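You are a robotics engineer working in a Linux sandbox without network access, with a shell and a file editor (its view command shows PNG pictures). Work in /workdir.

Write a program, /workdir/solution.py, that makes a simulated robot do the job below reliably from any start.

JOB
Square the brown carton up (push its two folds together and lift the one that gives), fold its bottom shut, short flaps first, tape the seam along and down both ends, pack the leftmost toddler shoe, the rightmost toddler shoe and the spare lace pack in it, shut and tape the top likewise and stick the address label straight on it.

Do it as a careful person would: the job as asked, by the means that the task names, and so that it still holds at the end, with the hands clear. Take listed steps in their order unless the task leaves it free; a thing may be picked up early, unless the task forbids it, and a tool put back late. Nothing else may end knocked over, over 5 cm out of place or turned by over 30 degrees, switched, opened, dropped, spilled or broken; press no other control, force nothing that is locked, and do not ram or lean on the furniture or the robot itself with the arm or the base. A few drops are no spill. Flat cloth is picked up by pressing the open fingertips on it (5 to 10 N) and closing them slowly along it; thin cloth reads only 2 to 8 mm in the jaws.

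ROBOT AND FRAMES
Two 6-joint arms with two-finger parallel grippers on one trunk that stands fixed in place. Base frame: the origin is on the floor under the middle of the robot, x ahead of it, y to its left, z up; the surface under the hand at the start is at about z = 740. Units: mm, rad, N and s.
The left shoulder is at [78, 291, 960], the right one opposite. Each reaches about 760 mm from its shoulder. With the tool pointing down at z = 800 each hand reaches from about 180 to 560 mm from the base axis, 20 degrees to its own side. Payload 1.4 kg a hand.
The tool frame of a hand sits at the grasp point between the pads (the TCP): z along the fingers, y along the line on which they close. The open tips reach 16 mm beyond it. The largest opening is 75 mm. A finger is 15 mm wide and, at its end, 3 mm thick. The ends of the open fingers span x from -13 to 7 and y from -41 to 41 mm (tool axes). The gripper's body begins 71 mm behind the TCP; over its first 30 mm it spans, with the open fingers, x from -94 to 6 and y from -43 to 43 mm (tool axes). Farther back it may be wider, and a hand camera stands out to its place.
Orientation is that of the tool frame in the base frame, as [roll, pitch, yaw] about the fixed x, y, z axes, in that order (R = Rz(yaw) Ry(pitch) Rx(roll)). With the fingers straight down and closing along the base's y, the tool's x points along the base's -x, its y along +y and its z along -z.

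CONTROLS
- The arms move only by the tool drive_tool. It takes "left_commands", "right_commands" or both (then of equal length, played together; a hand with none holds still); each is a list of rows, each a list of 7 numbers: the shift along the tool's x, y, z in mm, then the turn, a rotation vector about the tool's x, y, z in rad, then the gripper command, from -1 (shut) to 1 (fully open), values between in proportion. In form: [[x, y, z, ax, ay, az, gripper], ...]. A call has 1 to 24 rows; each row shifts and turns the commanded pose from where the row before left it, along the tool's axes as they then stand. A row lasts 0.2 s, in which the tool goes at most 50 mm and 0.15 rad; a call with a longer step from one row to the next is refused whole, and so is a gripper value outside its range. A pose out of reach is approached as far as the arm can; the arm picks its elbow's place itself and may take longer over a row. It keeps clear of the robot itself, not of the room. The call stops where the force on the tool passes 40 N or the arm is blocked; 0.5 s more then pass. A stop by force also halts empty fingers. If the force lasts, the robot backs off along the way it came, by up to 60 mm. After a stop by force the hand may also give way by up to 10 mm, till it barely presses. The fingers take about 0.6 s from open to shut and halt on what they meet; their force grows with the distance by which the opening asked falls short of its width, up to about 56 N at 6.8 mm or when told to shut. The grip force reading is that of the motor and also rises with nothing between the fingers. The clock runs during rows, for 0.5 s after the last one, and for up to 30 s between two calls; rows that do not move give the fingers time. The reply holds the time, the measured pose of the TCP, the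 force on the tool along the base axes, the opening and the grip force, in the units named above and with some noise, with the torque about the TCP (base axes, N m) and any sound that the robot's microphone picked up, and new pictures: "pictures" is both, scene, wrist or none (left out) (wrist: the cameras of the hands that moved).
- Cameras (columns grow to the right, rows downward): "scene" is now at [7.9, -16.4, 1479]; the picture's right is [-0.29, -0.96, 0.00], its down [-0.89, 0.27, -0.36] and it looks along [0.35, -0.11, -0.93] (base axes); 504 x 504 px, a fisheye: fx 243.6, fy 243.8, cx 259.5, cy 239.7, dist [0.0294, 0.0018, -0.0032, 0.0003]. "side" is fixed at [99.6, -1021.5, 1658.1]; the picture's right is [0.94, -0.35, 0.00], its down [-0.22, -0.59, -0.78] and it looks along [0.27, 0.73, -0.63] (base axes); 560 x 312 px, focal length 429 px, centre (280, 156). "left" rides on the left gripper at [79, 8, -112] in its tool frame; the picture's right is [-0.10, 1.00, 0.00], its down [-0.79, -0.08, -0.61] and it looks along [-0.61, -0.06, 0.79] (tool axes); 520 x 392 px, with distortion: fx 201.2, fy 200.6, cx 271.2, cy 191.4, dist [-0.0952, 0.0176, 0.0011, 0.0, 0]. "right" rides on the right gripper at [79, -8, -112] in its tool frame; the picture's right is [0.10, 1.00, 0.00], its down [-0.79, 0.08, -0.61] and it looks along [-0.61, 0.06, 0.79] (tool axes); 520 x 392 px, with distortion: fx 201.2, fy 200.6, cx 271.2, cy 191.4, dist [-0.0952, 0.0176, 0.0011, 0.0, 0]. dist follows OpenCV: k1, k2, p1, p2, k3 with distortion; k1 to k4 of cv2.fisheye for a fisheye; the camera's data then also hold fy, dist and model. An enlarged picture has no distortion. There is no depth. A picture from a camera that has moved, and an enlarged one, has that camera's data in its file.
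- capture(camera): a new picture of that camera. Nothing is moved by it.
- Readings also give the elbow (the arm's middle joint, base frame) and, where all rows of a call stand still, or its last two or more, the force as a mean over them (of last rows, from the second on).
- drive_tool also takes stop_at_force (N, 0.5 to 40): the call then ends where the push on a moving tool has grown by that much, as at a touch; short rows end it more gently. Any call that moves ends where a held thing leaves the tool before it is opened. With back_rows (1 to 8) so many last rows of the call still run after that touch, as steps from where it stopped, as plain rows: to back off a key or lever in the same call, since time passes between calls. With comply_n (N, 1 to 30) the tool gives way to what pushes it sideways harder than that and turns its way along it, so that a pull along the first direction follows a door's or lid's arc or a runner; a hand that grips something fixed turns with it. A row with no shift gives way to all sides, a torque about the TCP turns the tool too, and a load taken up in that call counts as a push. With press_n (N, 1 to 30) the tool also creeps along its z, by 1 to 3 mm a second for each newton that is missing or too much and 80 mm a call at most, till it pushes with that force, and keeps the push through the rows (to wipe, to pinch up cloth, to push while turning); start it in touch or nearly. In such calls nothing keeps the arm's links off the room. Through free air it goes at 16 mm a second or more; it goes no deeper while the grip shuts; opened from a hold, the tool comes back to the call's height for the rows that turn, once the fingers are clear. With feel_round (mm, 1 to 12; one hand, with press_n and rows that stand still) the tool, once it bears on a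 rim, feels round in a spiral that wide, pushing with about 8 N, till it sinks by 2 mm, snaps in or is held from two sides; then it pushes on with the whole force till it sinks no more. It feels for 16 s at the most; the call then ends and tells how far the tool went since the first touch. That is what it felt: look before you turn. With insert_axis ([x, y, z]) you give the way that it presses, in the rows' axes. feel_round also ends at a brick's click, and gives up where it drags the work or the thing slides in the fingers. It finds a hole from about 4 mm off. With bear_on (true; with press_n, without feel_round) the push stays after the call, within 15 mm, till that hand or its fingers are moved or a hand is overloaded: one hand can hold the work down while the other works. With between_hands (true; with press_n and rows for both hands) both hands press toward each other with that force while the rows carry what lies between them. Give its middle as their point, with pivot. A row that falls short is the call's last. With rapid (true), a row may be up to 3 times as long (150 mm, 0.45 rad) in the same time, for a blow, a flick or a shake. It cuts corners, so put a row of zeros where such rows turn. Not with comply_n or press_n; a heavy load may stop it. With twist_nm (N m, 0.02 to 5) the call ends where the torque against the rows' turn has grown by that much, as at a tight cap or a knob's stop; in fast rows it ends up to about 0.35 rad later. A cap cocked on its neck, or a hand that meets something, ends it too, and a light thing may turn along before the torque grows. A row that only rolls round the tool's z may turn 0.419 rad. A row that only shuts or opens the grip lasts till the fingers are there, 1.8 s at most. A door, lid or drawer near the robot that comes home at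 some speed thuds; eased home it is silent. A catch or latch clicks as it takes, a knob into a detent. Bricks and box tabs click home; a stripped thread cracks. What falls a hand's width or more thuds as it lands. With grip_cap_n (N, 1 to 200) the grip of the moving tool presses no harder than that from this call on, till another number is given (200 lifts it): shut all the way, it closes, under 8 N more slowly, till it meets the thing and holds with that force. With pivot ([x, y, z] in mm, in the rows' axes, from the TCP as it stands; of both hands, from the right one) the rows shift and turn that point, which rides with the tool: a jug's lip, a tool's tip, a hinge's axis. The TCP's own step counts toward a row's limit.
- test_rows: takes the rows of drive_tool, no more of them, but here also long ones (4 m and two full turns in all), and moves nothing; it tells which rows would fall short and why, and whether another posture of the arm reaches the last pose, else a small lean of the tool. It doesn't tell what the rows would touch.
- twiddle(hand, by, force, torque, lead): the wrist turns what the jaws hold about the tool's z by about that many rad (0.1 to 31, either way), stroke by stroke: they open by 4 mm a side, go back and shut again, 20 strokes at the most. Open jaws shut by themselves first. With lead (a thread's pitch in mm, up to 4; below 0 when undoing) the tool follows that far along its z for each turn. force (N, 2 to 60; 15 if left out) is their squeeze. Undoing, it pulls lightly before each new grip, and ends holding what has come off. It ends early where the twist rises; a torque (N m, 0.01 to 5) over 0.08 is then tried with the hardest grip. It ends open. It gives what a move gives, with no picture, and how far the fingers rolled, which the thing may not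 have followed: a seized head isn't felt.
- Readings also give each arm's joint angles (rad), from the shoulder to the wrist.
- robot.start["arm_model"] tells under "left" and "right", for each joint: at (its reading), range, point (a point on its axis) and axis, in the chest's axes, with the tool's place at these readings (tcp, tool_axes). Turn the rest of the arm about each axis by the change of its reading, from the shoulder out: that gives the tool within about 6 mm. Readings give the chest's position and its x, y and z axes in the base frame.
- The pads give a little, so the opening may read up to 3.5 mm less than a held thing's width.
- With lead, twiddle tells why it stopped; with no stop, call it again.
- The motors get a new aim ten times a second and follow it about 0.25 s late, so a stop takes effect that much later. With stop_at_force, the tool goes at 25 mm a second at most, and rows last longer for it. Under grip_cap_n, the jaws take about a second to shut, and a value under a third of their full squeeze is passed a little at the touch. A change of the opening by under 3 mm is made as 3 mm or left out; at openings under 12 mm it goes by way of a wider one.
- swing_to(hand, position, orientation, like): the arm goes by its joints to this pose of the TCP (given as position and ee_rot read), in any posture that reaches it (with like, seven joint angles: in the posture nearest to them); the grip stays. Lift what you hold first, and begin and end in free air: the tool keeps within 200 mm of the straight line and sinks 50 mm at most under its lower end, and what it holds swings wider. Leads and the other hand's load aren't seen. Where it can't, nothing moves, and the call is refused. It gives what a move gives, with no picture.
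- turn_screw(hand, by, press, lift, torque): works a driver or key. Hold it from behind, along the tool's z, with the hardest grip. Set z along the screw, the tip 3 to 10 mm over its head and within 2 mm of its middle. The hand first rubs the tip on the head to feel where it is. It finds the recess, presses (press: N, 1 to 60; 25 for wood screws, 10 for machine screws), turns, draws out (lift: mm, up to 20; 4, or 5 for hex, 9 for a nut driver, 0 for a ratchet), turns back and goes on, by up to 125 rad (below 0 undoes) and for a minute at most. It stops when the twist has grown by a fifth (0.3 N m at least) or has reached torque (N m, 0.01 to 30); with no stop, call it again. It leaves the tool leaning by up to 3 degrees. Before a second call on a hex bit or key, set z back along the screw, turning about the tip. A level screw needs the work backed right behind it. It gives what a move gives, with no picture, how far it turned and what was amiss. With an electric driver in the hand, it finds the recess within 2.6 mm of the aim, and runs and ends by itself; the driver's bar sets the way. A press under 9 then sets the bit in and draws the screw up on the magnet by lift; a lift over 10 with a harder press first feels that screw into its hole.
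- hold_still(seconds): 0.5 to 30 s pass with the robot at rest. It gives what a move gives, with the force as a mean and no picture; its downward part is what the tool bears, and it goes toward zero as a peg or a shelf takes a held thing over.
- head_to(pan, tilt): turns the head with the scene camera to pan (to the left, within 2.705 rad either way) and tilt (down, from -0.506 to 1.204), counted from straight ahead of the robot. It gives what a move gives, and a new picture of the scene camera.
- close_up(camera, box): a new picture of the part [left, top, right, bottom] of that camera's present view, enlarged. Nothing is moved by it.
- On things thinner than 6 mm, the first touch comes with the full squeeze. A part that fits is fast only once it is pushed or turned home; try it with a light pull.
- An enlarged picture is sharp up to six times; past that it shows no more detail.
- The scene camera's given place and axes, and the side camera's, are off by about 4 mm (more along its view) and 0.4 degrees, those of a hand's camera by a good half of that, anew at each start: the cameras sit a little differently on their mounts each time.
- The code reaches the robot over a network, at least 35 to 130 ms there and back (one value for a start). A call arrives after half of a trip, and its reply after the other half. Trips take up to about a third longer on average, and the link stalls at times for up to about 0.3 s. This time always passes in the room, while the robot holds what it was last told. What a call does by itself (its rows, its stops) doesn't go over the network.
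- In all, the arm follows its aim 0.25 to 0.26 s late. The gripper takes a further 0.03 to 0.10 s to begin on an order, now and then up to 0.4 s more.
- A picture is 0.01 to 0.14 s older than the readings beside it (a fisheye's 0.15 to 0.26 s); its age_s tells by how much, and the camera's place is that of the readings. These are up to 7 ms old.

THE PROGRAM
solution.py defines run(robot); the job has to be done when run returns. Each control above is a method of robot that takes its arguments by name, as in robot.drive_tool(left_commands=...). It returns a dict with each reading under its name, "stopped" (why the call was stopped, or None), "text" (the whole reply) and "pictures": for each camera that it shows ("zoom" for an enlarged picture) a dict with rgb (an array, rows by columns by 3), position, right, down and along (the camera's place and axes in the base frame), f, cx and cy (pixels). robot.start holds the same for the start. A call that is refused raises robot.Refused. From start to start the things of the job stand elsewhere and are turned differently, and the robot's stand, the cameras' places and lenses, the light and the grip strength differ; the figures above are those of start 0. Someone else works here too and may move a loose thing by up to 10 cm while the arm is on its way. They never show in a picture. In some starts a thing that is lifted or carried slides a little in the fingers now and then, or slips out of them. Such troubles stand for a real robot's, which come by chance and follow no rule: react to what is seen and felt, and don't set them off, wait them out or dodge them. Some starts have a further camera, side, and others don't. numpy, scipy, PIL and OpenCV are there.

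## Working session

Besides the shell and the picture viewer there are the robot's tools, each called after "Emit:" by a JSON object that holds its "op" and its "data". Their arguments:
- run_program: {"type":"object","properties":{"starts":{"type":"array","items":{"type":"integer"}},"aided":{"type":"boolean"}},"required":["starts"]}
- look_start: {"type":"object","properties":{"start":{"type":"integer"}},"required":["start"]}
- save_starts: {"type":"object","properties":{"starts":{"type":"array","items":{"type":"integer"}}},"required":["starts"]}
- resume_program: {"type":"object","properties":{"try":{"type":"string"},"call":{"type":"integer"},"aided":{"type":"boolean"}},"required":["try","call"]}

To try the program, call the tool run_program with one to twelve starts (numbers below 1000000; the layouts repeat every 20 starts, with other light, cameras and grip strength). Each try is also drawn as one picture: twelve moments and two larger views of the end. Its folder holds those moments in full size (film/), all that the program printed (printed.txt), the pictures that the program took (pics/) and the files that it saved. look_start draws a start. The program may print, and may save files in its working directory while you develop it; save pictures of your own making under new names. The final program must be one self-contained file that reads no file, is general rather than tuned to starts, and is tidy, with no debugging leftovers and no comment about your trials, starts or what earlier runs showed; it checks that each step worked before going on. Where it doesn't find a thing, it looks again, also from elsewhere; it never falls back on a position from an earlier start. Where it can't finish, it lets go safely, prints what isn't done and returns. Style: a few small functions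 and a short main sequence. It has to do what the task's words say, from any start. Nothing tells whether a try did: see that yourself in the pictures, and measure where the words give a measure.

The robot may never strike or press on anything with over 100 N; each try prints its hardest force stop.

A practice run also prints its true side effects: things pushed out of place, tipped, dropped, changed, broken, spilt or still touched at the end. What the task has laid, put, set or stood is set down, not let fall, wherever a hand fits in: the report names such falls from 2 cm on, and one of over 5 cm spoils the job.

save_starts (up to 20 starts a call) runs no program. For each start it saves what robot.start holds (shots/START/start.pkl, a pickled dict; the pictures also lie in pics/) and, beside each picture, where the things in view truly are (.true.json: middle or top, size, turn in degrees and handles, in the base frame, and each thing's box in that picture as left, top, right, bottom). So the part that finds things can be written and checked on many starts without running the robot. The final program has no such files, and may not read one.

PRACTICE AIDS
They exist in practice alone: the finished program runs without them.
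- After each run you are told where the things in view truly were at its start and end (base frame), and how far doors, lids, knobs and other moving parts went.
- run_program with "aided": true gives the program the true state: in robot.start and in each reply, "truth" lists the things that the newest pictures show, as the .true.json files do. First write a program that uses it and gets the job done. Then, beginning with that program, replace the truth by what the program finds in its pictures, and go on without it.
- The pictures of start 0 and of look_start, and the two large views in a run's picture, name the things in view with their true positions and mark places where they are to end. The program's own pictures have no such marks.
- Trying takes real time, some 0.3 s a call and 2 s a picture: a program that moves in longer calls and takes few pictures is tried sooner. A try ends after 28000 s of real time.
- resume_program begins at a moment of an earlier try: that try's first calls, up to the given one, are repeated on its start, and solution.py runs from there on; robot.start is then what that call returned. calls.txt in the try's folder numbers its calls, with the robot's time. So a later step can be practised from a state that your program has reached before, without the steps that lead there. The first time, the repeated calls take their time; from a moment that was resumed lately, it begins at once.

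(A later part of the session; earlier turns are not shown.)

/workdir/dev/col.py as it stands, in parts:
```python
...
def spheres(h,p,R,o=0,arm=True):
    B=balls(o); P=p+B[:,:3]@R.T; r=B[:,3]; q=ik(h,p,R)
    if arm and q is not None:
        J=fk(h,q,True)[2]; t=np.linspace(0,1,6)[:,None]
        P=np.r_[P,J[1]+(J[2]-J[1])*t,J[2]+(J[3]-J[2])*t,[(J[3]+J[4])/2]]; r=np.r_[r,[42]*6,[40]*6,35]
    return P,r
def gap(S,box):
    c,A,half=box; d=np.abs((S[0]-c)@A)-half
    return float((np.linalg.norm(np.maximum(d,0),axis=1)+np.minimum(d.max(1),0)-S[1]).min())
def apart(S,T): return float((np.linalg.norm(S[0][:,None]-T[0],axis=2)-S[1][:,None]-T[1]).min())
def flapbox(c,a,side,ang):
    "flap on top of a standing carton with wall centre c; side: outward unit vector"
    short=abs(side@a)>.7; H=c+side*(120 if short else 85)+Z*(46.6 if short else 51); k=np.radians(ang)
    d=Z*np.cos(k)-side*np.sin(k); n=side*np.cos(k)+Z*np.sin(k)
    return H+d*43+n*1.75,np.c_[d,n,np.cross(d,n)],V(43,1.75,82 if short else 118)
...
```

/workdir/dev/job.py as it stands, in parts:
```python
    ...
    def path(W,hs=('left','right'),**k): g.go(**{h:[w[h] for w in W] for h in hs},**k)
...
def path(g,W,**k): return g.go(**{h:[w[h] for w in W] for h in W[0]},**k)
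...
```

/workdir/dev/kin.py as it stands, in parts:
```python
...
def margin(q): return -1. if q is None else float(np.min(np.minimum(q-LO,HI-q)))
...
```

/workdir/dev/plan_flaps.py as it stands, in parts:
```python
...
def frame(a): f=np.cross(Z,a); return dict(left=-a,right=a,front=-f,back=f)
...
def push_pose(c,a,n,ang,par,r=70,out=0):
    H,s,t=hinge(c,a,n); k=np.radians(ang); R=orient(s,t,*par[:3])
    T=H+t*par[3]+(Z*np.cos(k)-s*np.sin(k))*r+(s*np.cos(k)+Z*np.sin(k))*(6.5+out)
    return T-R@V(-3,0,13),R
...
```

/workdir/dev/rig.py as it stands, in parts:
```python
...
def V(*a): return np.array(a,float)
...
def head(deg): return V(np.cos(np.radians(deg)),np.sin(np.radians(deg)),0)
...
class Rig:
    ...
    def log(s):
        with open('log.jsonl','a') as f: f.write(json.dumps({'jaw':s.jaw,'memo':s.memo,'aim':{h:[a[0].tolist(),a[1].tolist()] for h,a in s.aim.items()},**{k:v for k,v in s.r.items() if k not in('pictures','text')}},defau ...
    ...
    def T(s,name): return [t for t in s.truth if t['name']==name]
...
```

```bash
cd /workdir; cat dev/kin.py dev/gun.py dev/col.py dev/plan_flaps.py dev/cam.py tools/dry.py tools/pv.py; cat runs/042_start3/printed.txt; cat runs/042_start3/calls.txt | head -70
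```

```text
import numpy as np
from scipy.spatial.transform import Rotation as Rot
LO=np.array([-2.58309,-1.53589,0.03491,-1.53589,0.03491,-2.05949]); HI=np.array([3.01942,2.05949,3.05433,1.53589,3.10669,2.05949])
SIDE={'left':1,'right':-1}
L1,L2,L3=264.,np.hypot(245,60),74.; B2=np.arctan2(60,245)
def Rx(a): c,s=np.cos(a),np.sin(a); return np.array([[1,0,0],[0,c,-s],[0,s,c]])
def Ry(a): c,s=np.cos(a),np.sin(a); return np.array([[c,0,s],[0,1,0],[-s,0,c]])
def Rz(a): c,s=np.cos(a),np.sin(a); return np.array([[c,-s,0],[s,c,0],[0,0,1]])
DOWN=np.diag([-1.,1,-1]); TIP=np.array([44,0,166.3])
def fk(h,q,full=False):
    k=SIDE[h]; A=Rz(-k*q[0]); b=np.array([60,300.*k,960])
    p2=b+A@[20,0,0]; p3=p2+A@Ry(q[1])@[0,0,L1]; s=q[1]+q[2]-np.pi/2
    p4=p3+A@Ry(s)@[245,0,60]; R4=A@Ry(s+q[3]-np.pi/2); w=p4+R4@[0,0,-L3]
    R5=R4@Rx(k*(q[4]-np.pi/2)); R=R5@Rz(k*q[5])@DOWN; p=w+R@TIP
    if not full: return p,R
    P=np.array([b,p2,p3,p4,w,w]); ax=np.array([[0,0,-k],A[:,1],A[:,1],A[:,1],k*R4[:,0],k*R5[:,2]])
    return p,R,P,ax
def ik(h,p,R):
    k=SIDE[h]; w=p-R@TIP-np.array([60,300.*k,960]); yaw=np.arctan2(w[1],w[0])
    M=Rz(-yaw)@R@DOWN   # = Ry(s) Rx(b) Rz(c)
    b=np.arcsin(np.clip(-M[1,2],-1,1)); s=np.arctan2(M[0,2],M[2,2]); c=np.arctan2(M[1,0],M[1,1])
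    r=np.hypot(w[0],w[1])-20+L3*np.sin(s); z=w[2]+L3*np.cos(s); d=np.hypot(r,z)
    if d>L1+L2-1e-6 or d<20: return None
    q2=np.arctan2(r,z)-np.arccos((L1*L1+d*d-L2*L2)/(2*L1*d))
    q3=np.pi-np.arccos((L1*L1+L2*L2-d*d)/(2*L1*L2))+B2
    return np.array([-k*yaw,q2,q3,(s-q2-q3+np.pi+np.pi)%(2*np.pi)-np.pi,k*b+np.pi/2,k*c])
def margin(q): return -1. if q is None else float(np.min(np.minimum(q-LO,HI-q)))
def jac(h,q,at=None):
    p,R,P,ax=fk(h,q,True); p=p if at is None else at
    return np.r_[np.cross(ax,p-P).T/1000,ax.T]
KP=np.array([80,80,80,10,10,10.])
def pushed(h,p,R,F,at=None):
    """command that makes the tool at (p,R) push with F (N) at point at"""
    q=ik(h,p,R); return fk(h,q+jac(h,q,at)[:3].T@F/KP)
from scipy.optimize import least_squares
def near(h,p,R,at=np.array([0,0,13.]),slack=.07):
    "joint angles for the pose; where it is out of range the tool leans as little as needed about its point at"
    q=ik(h,p,R)
    if margin(q)>=slack: return q
    b=np.array([60,300.*SIDE[h],960]); t=1
    while q is None and t>.3: t-=.05; w=p-R@TIP; q=ik(h,p+(b-w)*(1-t),R)
    lo,hi=LO+slack,HI-slack; lo=np.maximum(lo,[-9,-9,.45,-9,-9,-9])
    def f(q): P,Q=fk(h,q); return np.r_[P+Q@at-p-R@at,15*Rot.from_matrix(R.T@Q).as_rotvec()]
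    r=least_squares(f,np.clip(q,lo+1e-3,hi-1e-3),bounds=(lo,hi),xtol=1e-5)
    e=np.degrees(np.linalg.norm(r.fun[3:])/15)
    if e>5 or np.linalg.norm(r.fun[:3])>2: print('   LEAN',h,round(e),r.fun[:3].round())
    return r.x
from rig import *
ROLLER=V(141,-50,0); GRASP=V(-50,-17.5,0)  # GRASP may be edited in place
def grasp_R(gam):
    k=np.radians(gam); return tool(V(np.sin(k),0,-np.cos(k)),x=V(np.cos(k),0,np.sin(k)))
def gun_R(e,alpha):
    k=np.radians(alpha); h=e*np.cos(k)+Z*np.sin(k); zg=-np.cross(e,Z); X=-h
    return np.c_[X,np.cross(zg,X),zg]
def gun_tool(roller,e,alpha,gam,grasp=GRASP):
    G=gun_R(e,alpha); return roller+G@(grasp-ROLLER),G@grasp_R(gam)
def pick_gun(g,gam=30):
    if not g.T('red tape gun'): g.truth=g.truth+[dict(name='red tape gun',centre=[242,-484,769],yaw=49)]; print('gun not seen')
    t=g.T('red tape gun')[0]
    X=head(t['yaw']); G=np.c_[X,np.cross(Z,X),Z]; p=V(*t['centre'])+G@GRASP; R=G@grasp_R(gam)
    g.travel(right=(p-R[:,2]*100,R,.4)); g.go(right=(p-Z*4,R),step=10,hold=1)
    g.grip('right',-1); g.by('right',Z*160,step=12)
def gun_truth(g):
    t=g.T('red tape gun')
    if not t: return
    t=t[0]; p,R=g.pose('right'); print('    gun',t['centre'],t['yaw'],t['tilt'],t['size'],'in tool c',R.T@(t['centre']-p),'h',R.T@(t['handles'][0]-p),[x for x in g.truth if 'tape' in x['name'] and 'gun' not in x['name']])
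def look_from(pos,at,up=Z):
    "tool pose whose left camera is at pos and looks at the point (above the fingers in the picture)"
    d=unit(V(*at)-pos); r=unit(np.cross(d,up)); dn=np.cross(d,r)
    C=np.c_[r,dn,d]@Rx(np.radians(-14)); M=np.c_[unit([-.10,1,0]),np.cross(unit([-.61,-.06,.79]),unit([-.10,1,0])),unit([-.61,-.06,.79])]
    U,_,W=np.linalg.svd(C@M.T); R=U@W
    return pos-R@V(79,8,-112),R
W_GUN=5.5
def gun_cmd(roller,e,alpha,gam=30,F=V(0,0,0)):
    p,R=gun_tool(roller,e,alpha,gam); q=ik('right',p,R); G=gun_R(e,alpha)
    if margin(q)<0: print('GUN UNREACH',roller,alpha,q)
    tau=jac('right',q,roller+G@(V(25,0,0)-ROLLER))[:3].T@(Z*W_GUN)+jac('right',q,roller)[:3].T@F
    return fk('right',q+tau/KP)
def gun_way(roller,e,alpha,F=V(0,0,0),gam=30):
    p,R=gun_tool(roller,e,alpha,gam); q=ik('right',p,R); G=gun_R(e,alpha)
    if margin(q)<0: raise ValueError(('GUN UNREACH',roller,alpha,q))
    tau=jac('right',q,roller+G@(V(25,0,0)-ROLLER))[:3].T@(Z*W_GUN)+jac('right',q,roller)[:3].T@F
    return dict(right=(p,R,-1,tau))
def roller_now(g,gam=30):
    p,R=g.pose('right'); return p+R@grasp_R(gam).T@(ROLLER-GRASP)
class Roll:
    "quasi-static hybrid control of the roller; coordinates (a,f,z) about c"
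    def __init__(s,g,c,a,gam=30): s.g,s.c,s.a,s.gam=g,c,a,gam; s.B=np.c_[a,np.cross(Z,a),Z]; s.F=V(0,0,0); s.X=s.now()
    def now(s): return (roller_now(s.g,s.gam)-s.c)@s.B
    def step(s,P,al,F,step=6,**k):
        P=V(*P); F=V(*F); W=s.c+s.B@P
        p,R,_,tau=gun_way(W,-s.a,al,s.B@F,s.gam)['right']; q=ik('right',p,R)
        r=s.g.go(right=fk('right',q+tau/KP)+(-1,),step=step,**k)
        J=s.B.T@jac('right',q,W)[:3]; s.K=np.linalg.inv((J/KP)@J.T)/1000
        s.X=s.now(); s.F=F-s.K@(s.X-P); print(*P.round().astype(int)[::2],round(al),'->',*s.X.round().astype(int),'F',*s.F.round(1))
        return s.X
from rig import *
def balls(o=0):
    B=[]
    for z,x,r in((13,-3,3),(5,2,4),(5,-12,4),(-10,0,6),(-10,-25,6),(-30,-3,9),(-30,-25,9),(-30,-43,9),(-55,-7,13),(-55,-35,13),(-55,-62,13)):
        B+=[(x,s*min(o/2+r*.7,43-r),z,r) for s in(1,-1)]
    B+=[(x,y,-86,15) for x in(-9,-32,-56,-79) for y in(-28,0,28)]
    B+=[(-44,0,-125,32),(-44,0,-166,38),(79,0,-114,22),(45,0,-120,8),(15,0,-125,8)]
    return np.array(B,float)
def spheres(h,p,R,o=0,arm=True):
    B=balls(o); P=p+B[:,:3]@R.T; r=B[:,3]; q=ik(h,p,R)
    if arm and q is not None:
        J=fk(h,q,True)[2]; t=np.linspace(0,1,6)[:,None]
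        P=np.r_[P,J[1]+(J[2]-J[1])*t,J[2]+(J[3]-J[2])*t,[(J[3]+J[4])/2]]; r=np.r_[r,[42]*6,[40]*6,35]
    return P,r
def gap(S,box):
    c,A,half=box; d=np.abs((S[0]-c)@A)-half
    return float((np.linalg.norm(np.maximum(d,0),axis=1)+np.minimum(d.max(1),0)-S[1]).min())
def apart(S,T): return float((np.linalg.norm(S[0][:,None]-T[0],axis=2)-S[1][:,None]-T[1]).min())
def flapbox(c,a,side,ang):
    "flap on top of a standing carton with wall centre c; side: outward unit vector"
    short=abs(side@a)>.7; H=c+side*(120 if short else 85)+Z*(46.6 if short else 51); k=np.radians(ang)
    d=Z*np.cos(k)-side*np.sin(k); n=side*np.cos(k)+Z*np.sin(k)
    return H+d*43+n*1.75,np.c_[d,n,np.cross(d,n)],V(43,1.75,82 if short else 118)
def wallbox(c,a,side):
    short=abs(side@a)>.7
    return c+side*(121.75 if short else 86.75),np.c_[Z,side,np.cross(Z,side)],V(46.6 if short else 51,1.75,88 if short else 123)
PLATE=(V(45,0,835),np.eye(3),V(115,430,25))
def gun_spheres(roller,G):
    B=np.array([(x,-17.5,0,14) for x in range(-145,-20,25)]+[(35+30*np.cos(t),10+30*np.sin(t),0,30) for t in np.arange(6)*1.047]+[(100,-35,0,26),(141,-50,15,12),(141,-50,-15,12)],float)
    return roller+(B[:,:3]-V(141,-50,0))@G.T,B[:,3]
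def join(*S): return np.concatenate([s[0] for s in S]),np.concatenate([s[1] for s in S])
MAST=(np.array([(-35,0,z) for z in range(860,1450,40)],float),np.full(15,20.))
from col import *
from scipy.optimize import differential_evolution as de
import sys
def frame(a): f=np.cross(Z,a); return dict(left=-a,right=a,front=-f,back=f)
def hinge(c,a,n): s=frame(a)[n]; return c+s*(120 if n in('left','right') else 85)+Z*(46.6 if n in('left','right') else 51),s,np.cross(Z,s)
def orient(s,t,inw,alo,roll):
    "tool z tilted inward by inw, along t by alo; roll 0 = camera outward"
    z=unit(-Z-s*np.tan(np.radians(inw))+t*np.tan(np.radians(alo))); return tool(z,x=s)@Rz(np.radians(roll))
def push_pose(c,a,n,ang,par,r=70,out=0):
    H,s,t=hinge(c,a,n); k=np.radians(ang); R=orient(s,t,*par[:3])
    T=H+t*par[3]+(Z*np.cos(k)-s*np.sin(k))*r+(s*np.cos(k)+Z*np.sin(k))*(6.5+out)
    return T-R@V(-3,0,13),R
def pinch_pose(c,a,n,par,up=0):
    H,s,t=hinge(c,a,n); k=np.radians(par[0]); z=-Z*np.cos(k)+t*np.sin(k); R=tool(z,y=s*par[2]); Q=rot(t,par[3] if len(par)>3 else 0)
    return H+Q@(s*1.75+t*par[1]+Z*(86-14)-z*up),Q@R
def score(h,c,a,n,par,ang,other,angs=(-12,15,45,70,100),verbose=False):
    w=[]
    for A in angs:
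        p,R=push_pose(c,a,n,A,par); m=margin(ik(h,p,R))
        S=spheres(h,p,R); F=frame(a)
        gs=[gap(S,flapbox(c,a,F[k],ang[k])) for k in F if k!=n and ang[k]<60]
        own=gap(S,flapbox(c,a,F[n],min(A,92)))
        o=apart(S,other) if other else 99
        w.append((m*100,min(gs+[99]),own*4+30,o*.7))
    if verbose: print(np.array(w).T.round(0))
    return np.min(w)
if __name__=='__main__':
  for cz in (876,795):
    c=V(370,-140,cz); a=head(float(sys.argv[1]))
    def bestpinch(h,n,lim):
        b=max(((margin(ik(h,*pinch_pose(c,a,n,(al,of,sg),45))),al,of,sg) for al in(-45,-30,30,45) for of in lim for sg in(1,-1))); print('pinch',h,n,b); return spheres(h,*pinch_pose(c,a,n,b[1:]),o=4)
    ang=dict(left=0,right=0,front=0,back=0)
    for h,n,oth in(('left','left',bestpinch('right','right',(0,))),('right','right',bestpinch('left','back',(40,))),('right','front',bestpinch('left','back',(40,))),('left','back',None)):
        r=de(lambda x:-min(score(h,c,a,n,x,ang,oth),30)+.01*abs(x[3])+.01*abs(x[0]-30)+.01*abs(x[1]),[(0,55),(-50,50),(-180,180),(-45,45)],maxiter=25,popsize=10,seed=1,polish=False,tol=1e-4)
        print(cz,h,n,r.x.round(0),round(-r.fun,1)); score(h,c,a,n,r.x,ang,oth,verbose=True); ang[n]=85
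import numpy as np, cv2, json
from PIL import Image
class Cam:
    def __init__(s,p):
        s.rgb=p['rgb']; s.pos=np.array(p['position'],float)
        U,_,V=np.linalg.svd(np.c_[p['right'],p['down'],p['along']]); s.R=U@V
        s.f=np.array([p['f'],p.get('fy',p['f'])]); s.c=np.array([p['cx'],p['cy']]); s.model=p.get('model'); s.dist=np.array(p.get('dist',[0,0,0,0,0]),float)
    def project(s,P):
        Q=(np.asarray(P,float)-s.pos)@s.R
        if s.model=='fisheye':
            r=np.hypot(Q[...,0],Q[...,1])+1e-9; t=np.arctan2(r,Q[...,2]); k=s.dist; t2=t*t
            d=t*(1+t2*(k[0]+t2*(k[1]+t2*(k[2]+t2*k[3]))))
            return Q[...,:2]*(d/r)[...,None]*s.f+s.c
        z=np.maximum(Q[...,2],1e-3); x=Q[...,0]/z;y=Q[...,1]/z; r2=x*x+y*y;k=s.dist
        g=1+r2*(k[0]+r2*(k[1]+r2*k[4]))
        return np.stack([x*g+2*k[2]*x*y+k[3]*(r2+2*x*x),y*g+k[2]*(r2+2*y*y)+2*k[3]*x*y],-1)*s.f+s.c
    def ray(s,uv):
        uv=np.asarray(uv,float); n=((uv-s.c)/s.f).reshape(-1,1,2)
        if s.model=='fisheye':
            d=np.linalg.norm(n[:,0],axis=1)+1e-12;t=d.copy();k=s.dist
            for _ in range(8): t2=t*t; t=d/(1+t2*(k[0]+t2*(k[1]+t2*(k[2]+t2*k[3]))))
            v=np.c_[n[:,0]*(np.sin(t)/d)[:,None],np.cos(t)]
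        else:
            m=cv2.undistortPointsIter(n,np.eye(3),s.dist,None,None,(3,30,1e-9))[:,0]; v=np.c_[m,np.ones(len(m))]; v/=np.linalg.norm(v,axis=1)[:,None]
        return (v@s.R.T).reshape(uv.shape[:-1]+(3,))
    def onz(s,uv,z):
        d=s.ray(uv); return s.pos+d*((z-s.pos[2])/d[...,2])[...,None]
    def top(s,z,x0,x1,y0,y1,res=2.):
        X,Y=np.meshgrid(np.arange(x1,x0,-res),np.arange(y1,y0,-res),indexing='ij')
        uv=s.project(np.stack([X,Y,np.full_like(X,z)],-1)).astype(np.float32)
        return cv2.remap(s.rgb,uv[...,0],uv[...,1],cv2.INTER_CUBIC)
def load(f):
    f=f[:-4] if f.endswith('.png') else f
    p=json.load(open(f+'.json')); p['rgb']=np.array(Image.open(f+'.png').convert('RGB')); return Cam(p)
"""dry run: python tools/dry.py RUN TIME  -> runs solution.py on a perfect mock robot from that logged moment (catches errors / reach)"""
import sys,json,glob,os,pickle,runpy,tempfile; sys.path.insert(0,'/workdir/dev')
from rig import *
import col
d=glob.glob('/workdir/runs/%03d_*'%int(sys.argv[1]))[0]; T=float(sys.argv[2]); k=int(d.split('start')[1])%20
L=[json.loads(l) for l in open(d+'/log.jsonl')]; S=pickle.load(open(f'/workdir/shots/{k}/start.pkl','rb'))
class M:
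    Refused=Exception
    def __init__(s):
        E=[e for e in L if e['time']<=T+.05]; tr={}
        for e in E or L[:1]:
            for t in e.get('truth',[]): tr[t['name']+(str(round(t['centre'][0]/60)) if t['name']=='toddler shoe' else '')]=t
        s.start=dict(E[-1] if E else S); s.start['pictures']=S['pictures']; s.start['truth']=list(tr.values()); s.r=dict(s.start)
        s.cmd={h:(np.array(E[-1]['aim'][h][0]),np.array(E[-1]['aim'][h][1])) if E else (np.array(S[h+'_position']),Rot.from_euler('xyz',S[h+'_ee_rot']).as_matrix()) for h in SIDE}
    def out(s):
        r=dict(s.r,text='',stopped=None)
        for h,(p,R) in s.cmd.items():
            r[h+'_position']=list(p); r[h+'_ee_rot']=eul(R); q=ik(h,p,R)
            if q is not None: r[h+'_joint angles']=list(np.insert(q,2,0))
        s.r=r; return r
    def drive_tool(s,**k):
        for h in SIDE:
            for row in k.get(h+'_commands',[]):
                assert np.linalg.norm(row[:3])<=50.01 and np.linalg.norm(row[3:6])<=.1501 and abs(row[6])<=1,row
                p,R=s.cmd[h]; s.cmd[h]=(p+R@row[:3],R@Rot.from_rotvec(row[3:6]).as_matrix())
        S={h:col.spheres(h,*s.cmd[h]) for h in SIDE}; d=[col.apart(*S.values()),col.apart(S['right'],col.MAST),col.apart(S['left'],col.MAST),min(col.gap(x,col.PLATE) for x in S.values())]
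        if min(d)<15: print('NEAR arms,mastR,mastL,plate',np.round(d))
        return s.out()
    def swing_to(s,hand,position,orientation,**k): s.cmd[hand]=(np.array(position),Rot.from_euler('xyz',orientation).as_matrix()); return s.out()
    def __getattr__(s,n): return lambda **k:s.out()
os.chdir(tempfile.mkdtemp()); runpy.run_path('/workdir/solution.py')['run'](M())
# pv.py [run-prefix|last] cols scale [slice a:b:c] [pattern]
import sys,glob,os
sys.path.insert(0,'/workdir/tools')
from mont import mont
if os.path.exists('/workdir/v/a.png'): os.remove('/workdir/v/a.png')
run=sys.argv[1]
d=sorted(glob.glob('/workdir/runs/*'))[-1] if run=='last' else sorted(glob.glob('/workdir/runs/'+run+'*'))[-1]
pat=sys.argv[5] if len(sys.argv)>5 else 'pics/*'
fs=[f for f in sorted(glob.glob(d+'/'+pat+'.png')) if '/000_' not in f]
if len(sys.argv)>4:
    a=sys.argv[4]
    if ':' in a: fs=fs[slice(*[int(x) if x else None for x in a.split(':')])]
    else: fs=[fs[int(i)] for i in a.split(',')]
print(d,len(fs))
mont(fs,'/workdir/v/a.png',int(sys.argv[2]),float(sys.argv[3]),[os.path.basename(f)[:-4] for f in fs])

from PIL import Image
Image.open('/workdir/v/a.png').convert('RGB').point(lambda v:int(255*(v/255)**.65)).save('/workdir/v/a.png')
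    box [ 368.5 -150.5  876. ] a [ 0.51 -0.86  0.  ] w [0.86 0.51 0.  ] bbf=-0 btf=-0 bw=88 fbf=0 ftf=0 lbf=-0 lw=92 rbf=0 rtf=-0 rw=92
    box [ 356.5 -160.5  877. ] a [ 0.58 -0.82  0.  ] w [ 0.82  0.58 -0.01] bbf=-0 btf=-0 bw=88 fbf=0 ftf=1 lbf=-0 lw=92 rbf=1 rtf=-0 rw=92
    box [ 357.  -163.5  877. ] a [ 0.59 -0.81  0.  ] w [ 0.81  0.59 -0.01] bbf=-0 btf=0 bw=94 fbf=-1 lbf=45 ltf=1 lw=86 rbf=0 rtf=-0 rw=86
    box [ 357.5 -162.5  877. ] a [ 0.59 -0.81  0.  ] w [ 0.81  0.59 -0.01] bbf=-0 btf=0 bw=94 fbf=-1 lbf=20 ltf=1 lw=86 rbf=0 rtf=-0 rw=86
    box [ 355.5 -164.5  876. ] a [ 0.59 -0.81  0.  ] w [0.81 0.59 0.  ] bbf=-0 bw=94 fbf=-1 ftf=1 lbf=20 ltf=1 lw=86 rbf=0 rtf=-0 rw=86
   0 [20.3, 0.7, -0.6, -0.0] [-1.  0. -1.] [ 2. -5. -3.] 8.1 11.4
   15 [26.4, 9.5, -1.7, -0.0] [ 0. -1.  5.] [-1.  5. -1.] 10.3 12.2
   35 [41.6, 16.2, -4.7, -0.1] [-4.  1.  1.] [ 5. -7.  1.] 12.2 15.8
   60 [71.4, 26.3, -2.9, -0.5] [-5. 14. -8.] [ 11. -10.   4.] 14.0 14.5
   85 [85.3, 70.9, -1.5, -0.5] [ 2. -1. -3.] [ 5. -2.  7.] 8.1 11.1
   110 [100.4, 122.7, -1.5, -0.5] [ 2. -4.  1.] [-16.   8.  -6.] 5.7 5.6
   130 [121.2, 148.2, -1.5, -0.5] [-1. -0. -7.] [-6.  5. -0.] 8.4 5.6
   145 [146.4, 154.9, -1.5, None] [-5.  6. -4.] [-2.  3.  7.] 9.0 9.5
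   158 [154.9, 168.0, -1.5, None] [-1.  1.  9.] [3. 1. 5.] 18.0 10.5
   166 [169.9, 172.0, -1.5, None] [-2.  3. -9.] [ 8. -1. -4.] 10.4 5.7
    box [ 362.5 -162.5  885.5] a [ 0.6  -0.79 -0.08] w [ 0.8   0.61 -0.  ] btf=1 bw=94 fbf=-2 ftf=-1 lbf=170 ltf=1 lw=86 rbf=172 rtf=-0 rw=86
    box [ 356.  -157.5  876. ] a [ 0.56 -0.83  0.  ] w [0.83 0.56 0.  ] bbf=-0 bw=92 fbf=-1 ftf=-0 lbf=102 ltf=1 lw=88 rbf=102 rtf=-0 rw=88
    box [ 356.  -157.5  876. ] a [ 0.56 -0.83  0.  ] w [0.83 0.56 0.  ] bbf=-0 bw=92 fbf=-1 ftf=-0 lbf=102 ltf=1 lw=88 rbf=102 rtf=-0 rw=88
   0 [98.5, 99.2, -0.8, 1.2] [-5. -2. -8.] [ 9.  2. -2.] 7.3 3.9
   15 [92.2, 97.5, 19.4, 24.8] [1. 4. 2.] [-9. -5. -9.] 7.7 8.3
   25 [92.2, 97.5, 26.5, 28.7] [-2.  0. -1.] [-5.  0. -8.] 8.3 11.4
   40 [92.2, 97.5, 39.6, 32.4] [-3. -1. -2.] [ 4.  7. -2.] 9.3 6.6
   60 [92.2, 97.5, 56.8, 43.2] [-7. -3.  1.] [12. 11.  5.] 13.3 12.8
   80 [92.2, 97.5, 81.0, 43.6] [-9. -6. -2.] [31. 21.  8.] 18.0 14.1
   90 [92.2, 97.5, 90.4, 46.1] [-4. -6. -1.] [38. 23. 10.] 20.8 19.5
    box [ 350. -162.  876.] a [ 0.53 -0.85  0.  ] w [0.85 0.53 0.  ] bbf=46 btf=-1 bw=90 fbf=90 ftf=2 lbf=92 ltf=1 lw=90 rbf=98 rtf=-0 rw=90
    box [ 339.5 -166.5  876. ] a [ 0.58 -0.82  0.  ] w [0.82 0.58 0.  ] bbf=24 btf=-1 bw=92 fbf=48 ftf=2 lbf=92 ltf=1 lw=88 rbf=97 rw=88
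    box [ 339.5 -166.5  876. ] a [ 0.58 -0.82  0.  ] w [0.82 0.58 0.  ] bbf=24 btf=-1 bw=92 fbf=48 ftf=2 lbf=92 ltf=1 lw=88 rbf=97 rw=88
    box [ 305.  -178.5  876. ] a [ 0.65 -0.76  0.  ] w [0.76 0.65 0.  ] bbf=25 btf=1 bw=90 fbf=48 ftf=1 lbf=92 ltf=1 lw=90 rbf=97 rw=90
gun not seen
    gun [459.0, -368.0, 1037.0] 163.0 86 [307.0, 125.0, 58.0] in tool c [ 59.44 -13.12  19.06] h [-25.31  -0.18 -23.33] []
160 0 92 -> 167 4 6 F -0.3 0.5 -1.9
148 0 92 -> 143 1 1 F -1.2 0.4 -2.0
143 0 92 -> 141 0 -1 F -2.9 0.0 -1.5
141 0 92 -> 136 0 -1 F -5.3 -0.3 -1.0
136 14 92 -> 135 -3 7 F -5.5 -1.3 1.8
136 28 92 -> 135 -2 27 F -5.5 -1.2 2.0
136 40 92 -> 135 0 43 F -5.5 -0.5 0.5
136 48 92 -> 135 0 52 F -5.5 0.4 -1.4
136 54 92 -> 74 -4 64 F -2.6 2.6 -6.9
115 64 92 -> 123 19 75 F -0.1 0.6 -2.4
115 71 92 -> 116 -6 60 F -0.2 -0.6 -2.8
96 60 90 -> 89 -16 48 F -0.1 0.2 -4.7
76 48 89 -> 90 -9 42 F -1.1 1.2 -6.2
1 3.0 s drive_tool
2 5.2 s drive_tool
3 8.0 s drive_tool
4 10.3 s drive_tool
5 15.7 s drive_tool
6 21.1 s drive_tool
7 22.8 s drive_tool
8 26.4 s drive_tool
9 26.5 s capture
10 26.6 s capture
11 28.4 s drive_tool
12 28.6 s capture
13 28.7 s capture
14 28.9 s close_up
15 31.9 s drive_tool
16 32.0 s capture
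17 32.1 s capture
18 32.2 s close_up
19 35.9 s drive_tool
20 36.0 s capture
21 36.1 s capture
22 39.5 s drive_tool
23 39.7 s capture
24 39.8 s capture
25 39.9 s close_up
26 45.4 s drive_tool
27 47.0 s drive_tool
28 47.1 s capture
29 47.2 s capture
30 47.4 s capture
31 47.5 s capture
32 48.5 s drive_tool
33 49.8 s drive_tool
34 52.2 s drive_tool
35 54.8 s drive_tool
36 60.3 s drive_tool
37 61.3 s drive_tool
38 61.4 s capture
39 61.5 s capture
40 64.2 s drive_tool
41 64.3 s capture
42 64.4 s capture
43 68.2 s drive_tool
44 68.4 s capture
45 68.5 s capture
46 68.7 s capture
47 68.8 s capture
48 70.0 s drive_tool
49 72.1 s drive_tool
50 74.3 s drive_tool
51 76.1 s drive_tool
52 76.2 s capture
53 76.4 s capture
54 80.8 s drive_tool
55 80.9 s capture
56 81.1 s capture
57 82.7 s drive_tool
58 82.8 s capture
59 83.0 s capture
60 84.6 s drive_tool
61 84.7 s capture
62 84.8 s capture
63 88.9 s drive_tool
64 89.9 s drive_tool
65 93.5 s drive_tool
66 93.7 s capture
67 93.8 s capture
68 96.2 s drive_tool
69 96.3 s capture
70 96.5 s capture
```

View /workdir/v/a.png

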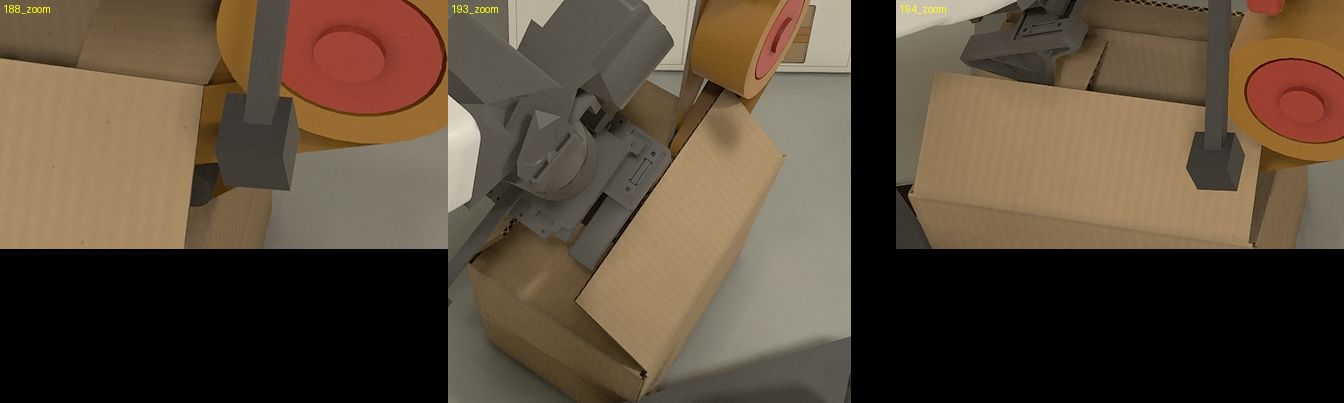

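```bash
cd /workdir; sed -n 70,175p runs/042_start3/calls.txt | tr '\n' ';'; ls runs/042_start3/pics | grep png | tr '\n' ' '
```

```text
70 96.5 s capture;71 97.5 s drive_tool;72 99.1 s drive_tool;73 101.0 s drive_tool;74 101.1 s capture;75 101.2 s capture;76 104.3 s drive_tool;77 105.3 s drive_tool;78 106.7 s drive_tool;79 106.8 s capture;80 108.5 s drive_tool;81 108.6 s capture;82 110.1 s drive_tool;83 110.2 s capture;84 111.8 s drive_tool;85 111.9 s capture;86 113.7 s drive_tool;87 113.8 s capture;88 115.7 s drive_tool;89 115.8 s capture;90 117.4 s drive_tool;91 117.5 s capture;92 119.0 s drive_tool;93 119.1 s capture;94 120.3 s drive_tool;95 120.4 s capture;96 121.5 s drive_tool;97 121.6 s capture;98 121.7 s capture;99 121.8 s capture;100 125.8 s drive_tool;101 126.8 s drive_tool;102 126.9 s capture;103 127.0 s capture;104 127.2 s capture;105 127.3 s capture;106 129.9 s drive_tool;107 131.0 s drive_tool;108 132.2 s drive_tool;109 132.3 s capture;110 134.6 s drive_tool;111 134.7 s capture;112 135.7 s drive_tool;113 135.8 s capture;114 137.1 s drive_tool;115 137.2 s capture;116 138.6 s drive_tool;117 138.8 s capture;118 140.4 s drive_tool;119 140.5 s capture;120 141.9 s drive_tool;121 142.1 s capture;122 142.2 s capture;123 142.3 s capture;124 144.9 s drive_tool;125 146.1 s drive_tool;126 146.2 s capture;127 146.3 s capture;128 146.5 s capture;129 146.6 s capture;130 148.0 s drive_tool;131 150.7 s drive_tool;132 151.5 s drive_tool;133 154.1 s drive_tool;134 155.7 s drive_tool;135 157.2 s drive_tool;136 158.4 s drive_tool;137 158.5 s capture;138 158.7 s capture;139 160.5 s drive_tool;140 160.6 s capture;141 160.8 s capture;142 165.0 s drive_tool;143 168.0 s drive_tool;144 169.7 s drive_tool;145 173.1 s drive_tool;146 178.4 s drive_tool;147 178.6 s capture;148 180.6 s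 drive_tool;149 182.2 s drive_tool;150 183.7 s drive_tool;151 185.5 s drive_tool;152 186.7 s drive_tool;153 188.2 s drive_tool;154 189.4 s drive_tool;155 190.2 s drive_tool;156 191.0 s drive_tool;157 193.3 s drive_tool;158 194.9 s drive_tool;159 195.1 s close_up;160 196.9 s drive_tool;161 198.5 s drive_tool;162 198.6 s capture;163 198.8 s close_up;164 198.9 s close_up;075_side.png 077_scene.png 078_side.png 080_scene.png 081_side.png 086_scene.png 087_side.png 089_scene.png 090_side.png 094_scene.png 095_side.png 100_side.png 102_side.png 104_side.png 106_side.png 109_side.png 111_side.png 113_side.png 115_side.png 118_side.png 120_side.png 121_scene.png 122_side.png 125_scene.png 126_side.png 127_scene.png 128_side.png 132_side.png 135_side.png 137_side.png 139_side.png 141_side.png 143_side.png 146_side.png 147_scene.png 148_side.png 151_scene.png 152_side.png 153_scene.png 154_side.png 163_scene.png 164_side.png 166_right.png 167_side.png 175_side.png 188_zoom.png 192_scene.png 193_zoom.png 194_zoom.png 
```

```bash
cd /workdir; python - <<'E'
from PIL import Image
d='runs/042_start3/pics/'
ims=[Image.open(d+f).crop(b).resize((480,400),Image.LANCZOS) for f,b in (('139_side.png',(230,20,410,170)),('146_side.png',(230,20,410,170)),('147_scene.png',(160,150,400,350)))]
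W=Image.new('RGB',(1440,400))
for i,m in enumerate(ims): W.paste(m.convert('RGB'),(480*i,0))
W.point(lambda v:int(255*(v/255)**.65)).save('v/a.png')
E
```

```text
(no output)
```

View /workdir/v/a.png

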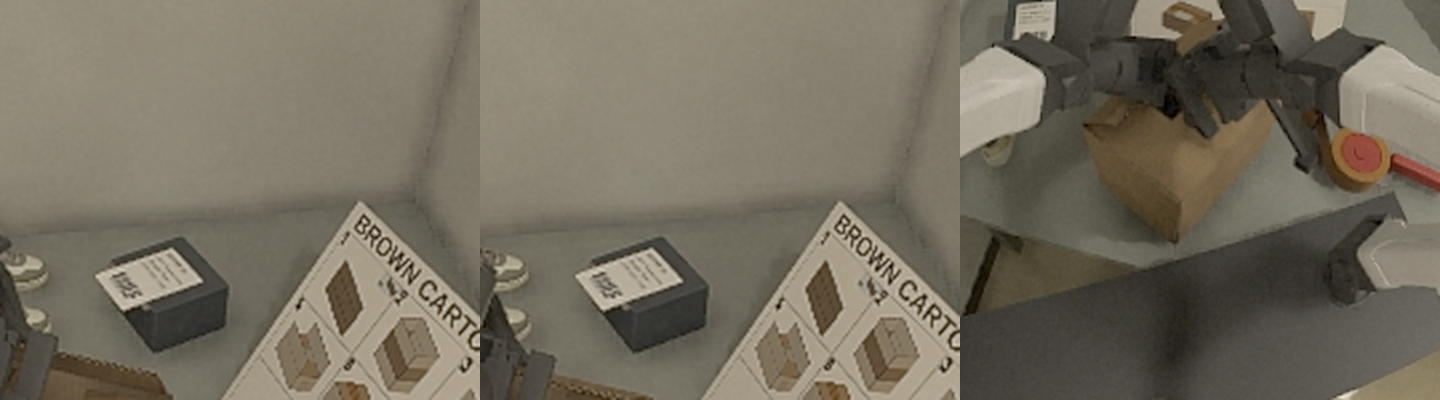

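```bash
cd /workdir; python - <<'E'
from PIL import Image
import sys,json; sys.path.insert(0,'dev')
from col import *
d='runs/042_start3/pics/'
ims=[Image.open(d+f).crop(b).resize((520,520),Image.LANCZOS) for f,b in (('139_side.png',(90,20,350,280)),('146_side.png',(90,20,350,280)))]
W=Image.new('RGB',(1040,520))
for i,m in enumerate(ims): W.paste(m.convert('RGB'),(520*i,0))
W.point(lambda v:int(255*(v/255)**.65)).save('v/a.png')
for l in open('runs/042_start3/log.jsonl'):
    e=json.loads(l)
    if 131<e['time']<143:
        P={h:(V(*e[h+'_position']),Rot.from_euler('xyz',e[h+'_ee_rot']).as_matrix()) for h in SIDE}
        S={h:spheres(h,*P[h],o=e[h+'_grip_width']) for h in SIDE}
        D=np.linalg.norm(S['left'][0][:,None]-S['right'][0],axis=2)-S['left'][1][:,None]-S['right'][1]
        print(e['time'],D.min().round(),np.unravel_index(D.argmin(),D.shape),np.round(e['left_joint angles'],2),e['left_ft_force'],e['right_ft_force'])
E
```

```text
132.2 130.0 (np.int64(31), np.int64(20)) [ 0.73  0.47  0.    1.38  0.55  1.09 -1.33] [0.8, 1.0, 1.6] [-1.5, -2.7, -2.8]
132.2 130.0 (np.int64(31), np.int64(20)) [ 0.73  0.47  0.    1.38  0.55  1.09 -1.33] [0.8, 1.0, 1.6] [-1.5, -2.7, -2.8]
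134.6 79.0 (np.int64(31), np.int64(20)) [ 0.79  0.45  0.    1.42  0.55  1.09 -1.29] [7.3, 2.4, 0.3] [-6.3, -2.9, -0.1]
134.6 79.0 (np.int64(31), np.int64(20)) [ 0.79  0.45  0.    1.42  0.55  1.09 -1.29] [7.3, 2.4, 0.3] [-6.3, -2.9, -0.1]
135.7 65.0 (np.int64(31), np.int64(20)) [ 0.82  0.44  0.    1.45  0.53  1.13 -1.26] [11.1, -2.6, 1.7] [-5.6, -3.0, 2.4]
135.7 65.0 (np.int64(31), np.int64(20)) [ 0.82  0.44  0.    1.45  0.53  1.13 -1.26] [11.1, -2.6, 1.7] [-5.6, -3.0, 2.4]
137.1 46.0 (np.int64(32), np.int64(20)) [ 0.84  0.41  0.    1.5   0.47  1.19 -1.23] [8.8, -0.5, 5.9] [-6.3, -3.2, 2.6]
137.1 46.0 (np.int64(32), np.int64(20)) [ 0.84  0.41  0.    1.5   0.47  1.19 -1.23] [8.8, -0.5, 5.9] [-6.3, -3.2, 2.6]
138.6 25.0 (np.int64(21), np.int64(20)) [ 0.87  0.41  0.    1.55  0.41  1.23 -1.21] [6.2, 5.3, 7.2] [-7.9, -6.6, 7.5]
138.6 25.0 (np.int64(21), np.int64(20)) [ 0.87  0.41  0.    1.55  0.41  1.23 -1.21] [6.2, 5.3, 7.2] [-7.9, -6.6, 7.5]
140.4 23.0 (np.int64(21), np.int64(20)) [ 0.87  0.42  0.    1.64  0.28  1.29 -1.2 ] [8.2, 9.2, 6.5] [-9.1, -8.1, 12.1]
140.4 23.0 (np.int64(21), np.int64(20)) [ 0.87  0.42  0.    1.64  0.28  1.29 -1.2 ] [8.2, 9.2, 6.5] [-9.1, -8.1, 12.1]
141.9 21.0 (np.int64(21), np.int64(20)) [ 0.86  0.44  0.    1.65  0.24  1.3  -1.2 ] [7.7, 12.6, 8.9] [-8.8, -10.6, 15.6]
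141.9 21.0 (np.int64(21), np.int64(20)) [ 0.86  0.44  0.    1.65  0.24  1.3  -1.2 ] [7.7, 12.6, 8.9] [-8.8, -10.6, 15.6]
141.9 21.0 (np.int64(21), np.int64(20)) [ 0.86  0.44  0.    1.65  0.24  1.3  -1.2 ] [7.7, 12.6, 8.9] [-8.8, -10.6, 15.6]
141.9 21.0 (np.int64(21), np.int64(20)) [ 0.86  0.44  0.    1.65  0.24  1.3  -1.2 ] [7.7, 12.6, 8.9] [-8.8, -10.6, 15.6]
```

View /workdir/v/a.png

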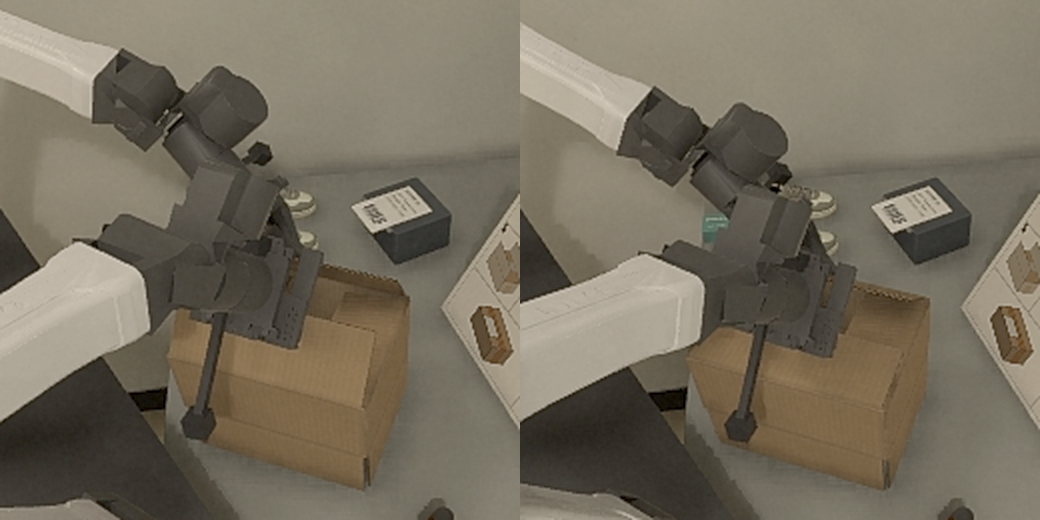

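```bash
cd /workdir
python - <<'E'
import re
s=open('dev/col.py').read()
s=s.replace("    B+=[(-44,0,-125,32)","    B+=[(x,y,z,6) for x in(0,-44,-88) for y in(-38,38) for z in(-77,-96)]\n    B+=[(-44,0,-125,32)")
open('dev/col.py','w').write(s)
E
cat > dev/plan3.py <<'E'
from plan_flaps import *
def ev(c,a,pl,pr,jl=0,jr=67,verbose=False):
    w=[]
    for A in(-18,15,45,70,90):
        L=push_pose(c,a,'back',A,pl,68); R=push_pose(c,a,'front',A,pr,68)
        SL,SR=spheres('left',*L,jl),spheres('right',*R,jr); F=frame(a)
        w.append((margin(ik('left',*L))*150,margin(ik('right',*R))*150,apart(SL,SR)*.7,gap(SL,flapbox(c,a,F['back'],A))*4+30,gap(SR,flapbox(c,a,F['front'],A))*4+30,gap(SL,flapbox(c,a,F['front'],A))*1.5,gap(SR,flapbox(c,a,F['back'],A))*1.5))
    if verbose: print(np.array(w).T.round(0))
    return np.min(w)
if __name__=='__main__':
    ev(V(358,-109,876),head(-61),(22,-38,-75,0),(42,0,0,0),verbose=True)
    ev(V(355,-160,876),head(-55),(22,-38,-75,0),(42,0,0,0),verbose=True)
    C=[(V(355,-160,876),head(-55)),(V(355,-160,794),head(-55)),(V(372,-115,876),head(-55))]
    for seed in(1,2):
        r=de(lambda x:-min(min(ev(c,a,(*x[:4],),(x[4],x[5],0,x[6])) for c,a in C),40)+.05*abs(x[3]+x[6]),[(0,50),(-55,20),(-180,180),(-10,35),(20,60),(-30,30),(-10,35)],maxiter=25,popsize=8,seed=seed,polish=False,tol=1e-4)
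        print(r.x.round(),r.fun); x=r.x; ev(*C[0],x[:4],(x[4],x[5],0,x[6]),verbose=True)
E
cd dev; time python plan3.py
```

```text
[[ 62.  78.  99. 119. 134.]
 [109. 122. 124. 118. 109.]
 [128.  75.  30.   5.  -3.]
 [ 12.  23.  25.  28.  29.]
 [  8.  30.  30.  30.  30.]
 [303. 194.  89.  34.  17.]
 [306. 196.  91.  37.  20.]]
[[ 77.  87. 105. 124. 138.]
 [101. 116. 116. 108.  99.]
 [128.  75.  30.   5.  -3.]
 [ 12.  23.  25.  28.  29.]
 [  8.  30.  30.  30.  30.]
 [303. 194.  89.  34.  17.]
 [306. 196.  91.  37.  20.]]
[  50.  -49. -149.   -2.   26.   -0.    1.] -19.24132846416762
[[ 81.  94.  99. 102. 103.]
 [ 70.  78.  92. 108. 123.]
 [141.  91.  51.  30.  22.]
 [ 19.  29.  27.  24.  23.]
 [ 19.  20.  30.  30.  30.]
 [305. 200.  93.  36.  19.]
 [298. 175.  81.  32.  20.]]
[  45.  -45. -139.    2.   59.   -2.    5.] -17.886029221957113
[[ 58.  89. 109. 112. 113.]
 [ 72.  76.  72.  63.  53.]
 [153.  99.  55.  31.  23.]
 [ 19.  27.  28.  25.  23.]
 [ 18.  28.  26.  24.  19.]
 [305. 199.  93.  35.  19.]
 [305. 201.  95.  37.  20.]]
real	0m33.866s
user	0m33.907s
sys	0m0.068s
```

```bash
cd /workdir; python - <<'E'
import sys; sys.path.insert(0,'dev')
from plan3 import *
for pl,pr in (((45,-45,-140,0),(42,0,0,0)),((45,-45,-140,5),(45,10,0,8)),((40,-45,-120,5),(45,10,0,8)),((40,-45,-100,5),(45,15,0,8))):
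    print(pl,pr); ev(V(355,-160,876),head(-55),pl,pr,verbose=True)
E
```

```text
(45, -45, -140, 0) (42, 0, 0, 0)
[[ 55.  88. 109. 112. 113.]
 [101. 116. 116. 108.  99.]
 [152.  99.  55.  32.  25.]
 [ 18.  27.  28.  25.  23.]
 [  8.  30.  30.  30.  30.]
 [305. 199.  93.  35.  19.]
 [306. 196.  91.  37.  20.]]
(45, -45, -140, 5) (45, 10, 0, 8)
[[ 62.  91. 109. 112. 113.]
 [ 96. 105. 104.  97.  87.]
 [151.  98.  53.  29.  21.]
 [ 18.  27.  28.  25.  23.]
 [ 13.  24.  13.  15.   9.]
 [305. 199.  93.  35.  19.]
 [303. 197.  91.  35.  19.]]
(40, -45, -120, 5) (45, 10, 0, 8)
[[ 82. 102. 123. 127. 128.]
 [ 96. 105. 104.  97.  87.]
 [151.  98.  53.  28.  20.]
 [ 20.  25.  30.  27.  24.]
 [ 13.  24.  13.  15.   9.]
 [304. 199.  92.  34.  18.]
 [303. 197.  91.  35.  19.]]
(40, -45, -100, 5) (45, 15, 0, 8)
[[ 84. 103. 125. 129. 130.]
 [ 94. 104. 103.  96.  86.]
 [151.  98.  54.  29.  21.]
 [ 22.  24.  28.  29.  26.]
 [ 15.  20.  18.  11.  17.]
 [304. 199.  92.  34.  18.]
 [302. 196.  92.  34.  18.]]
```

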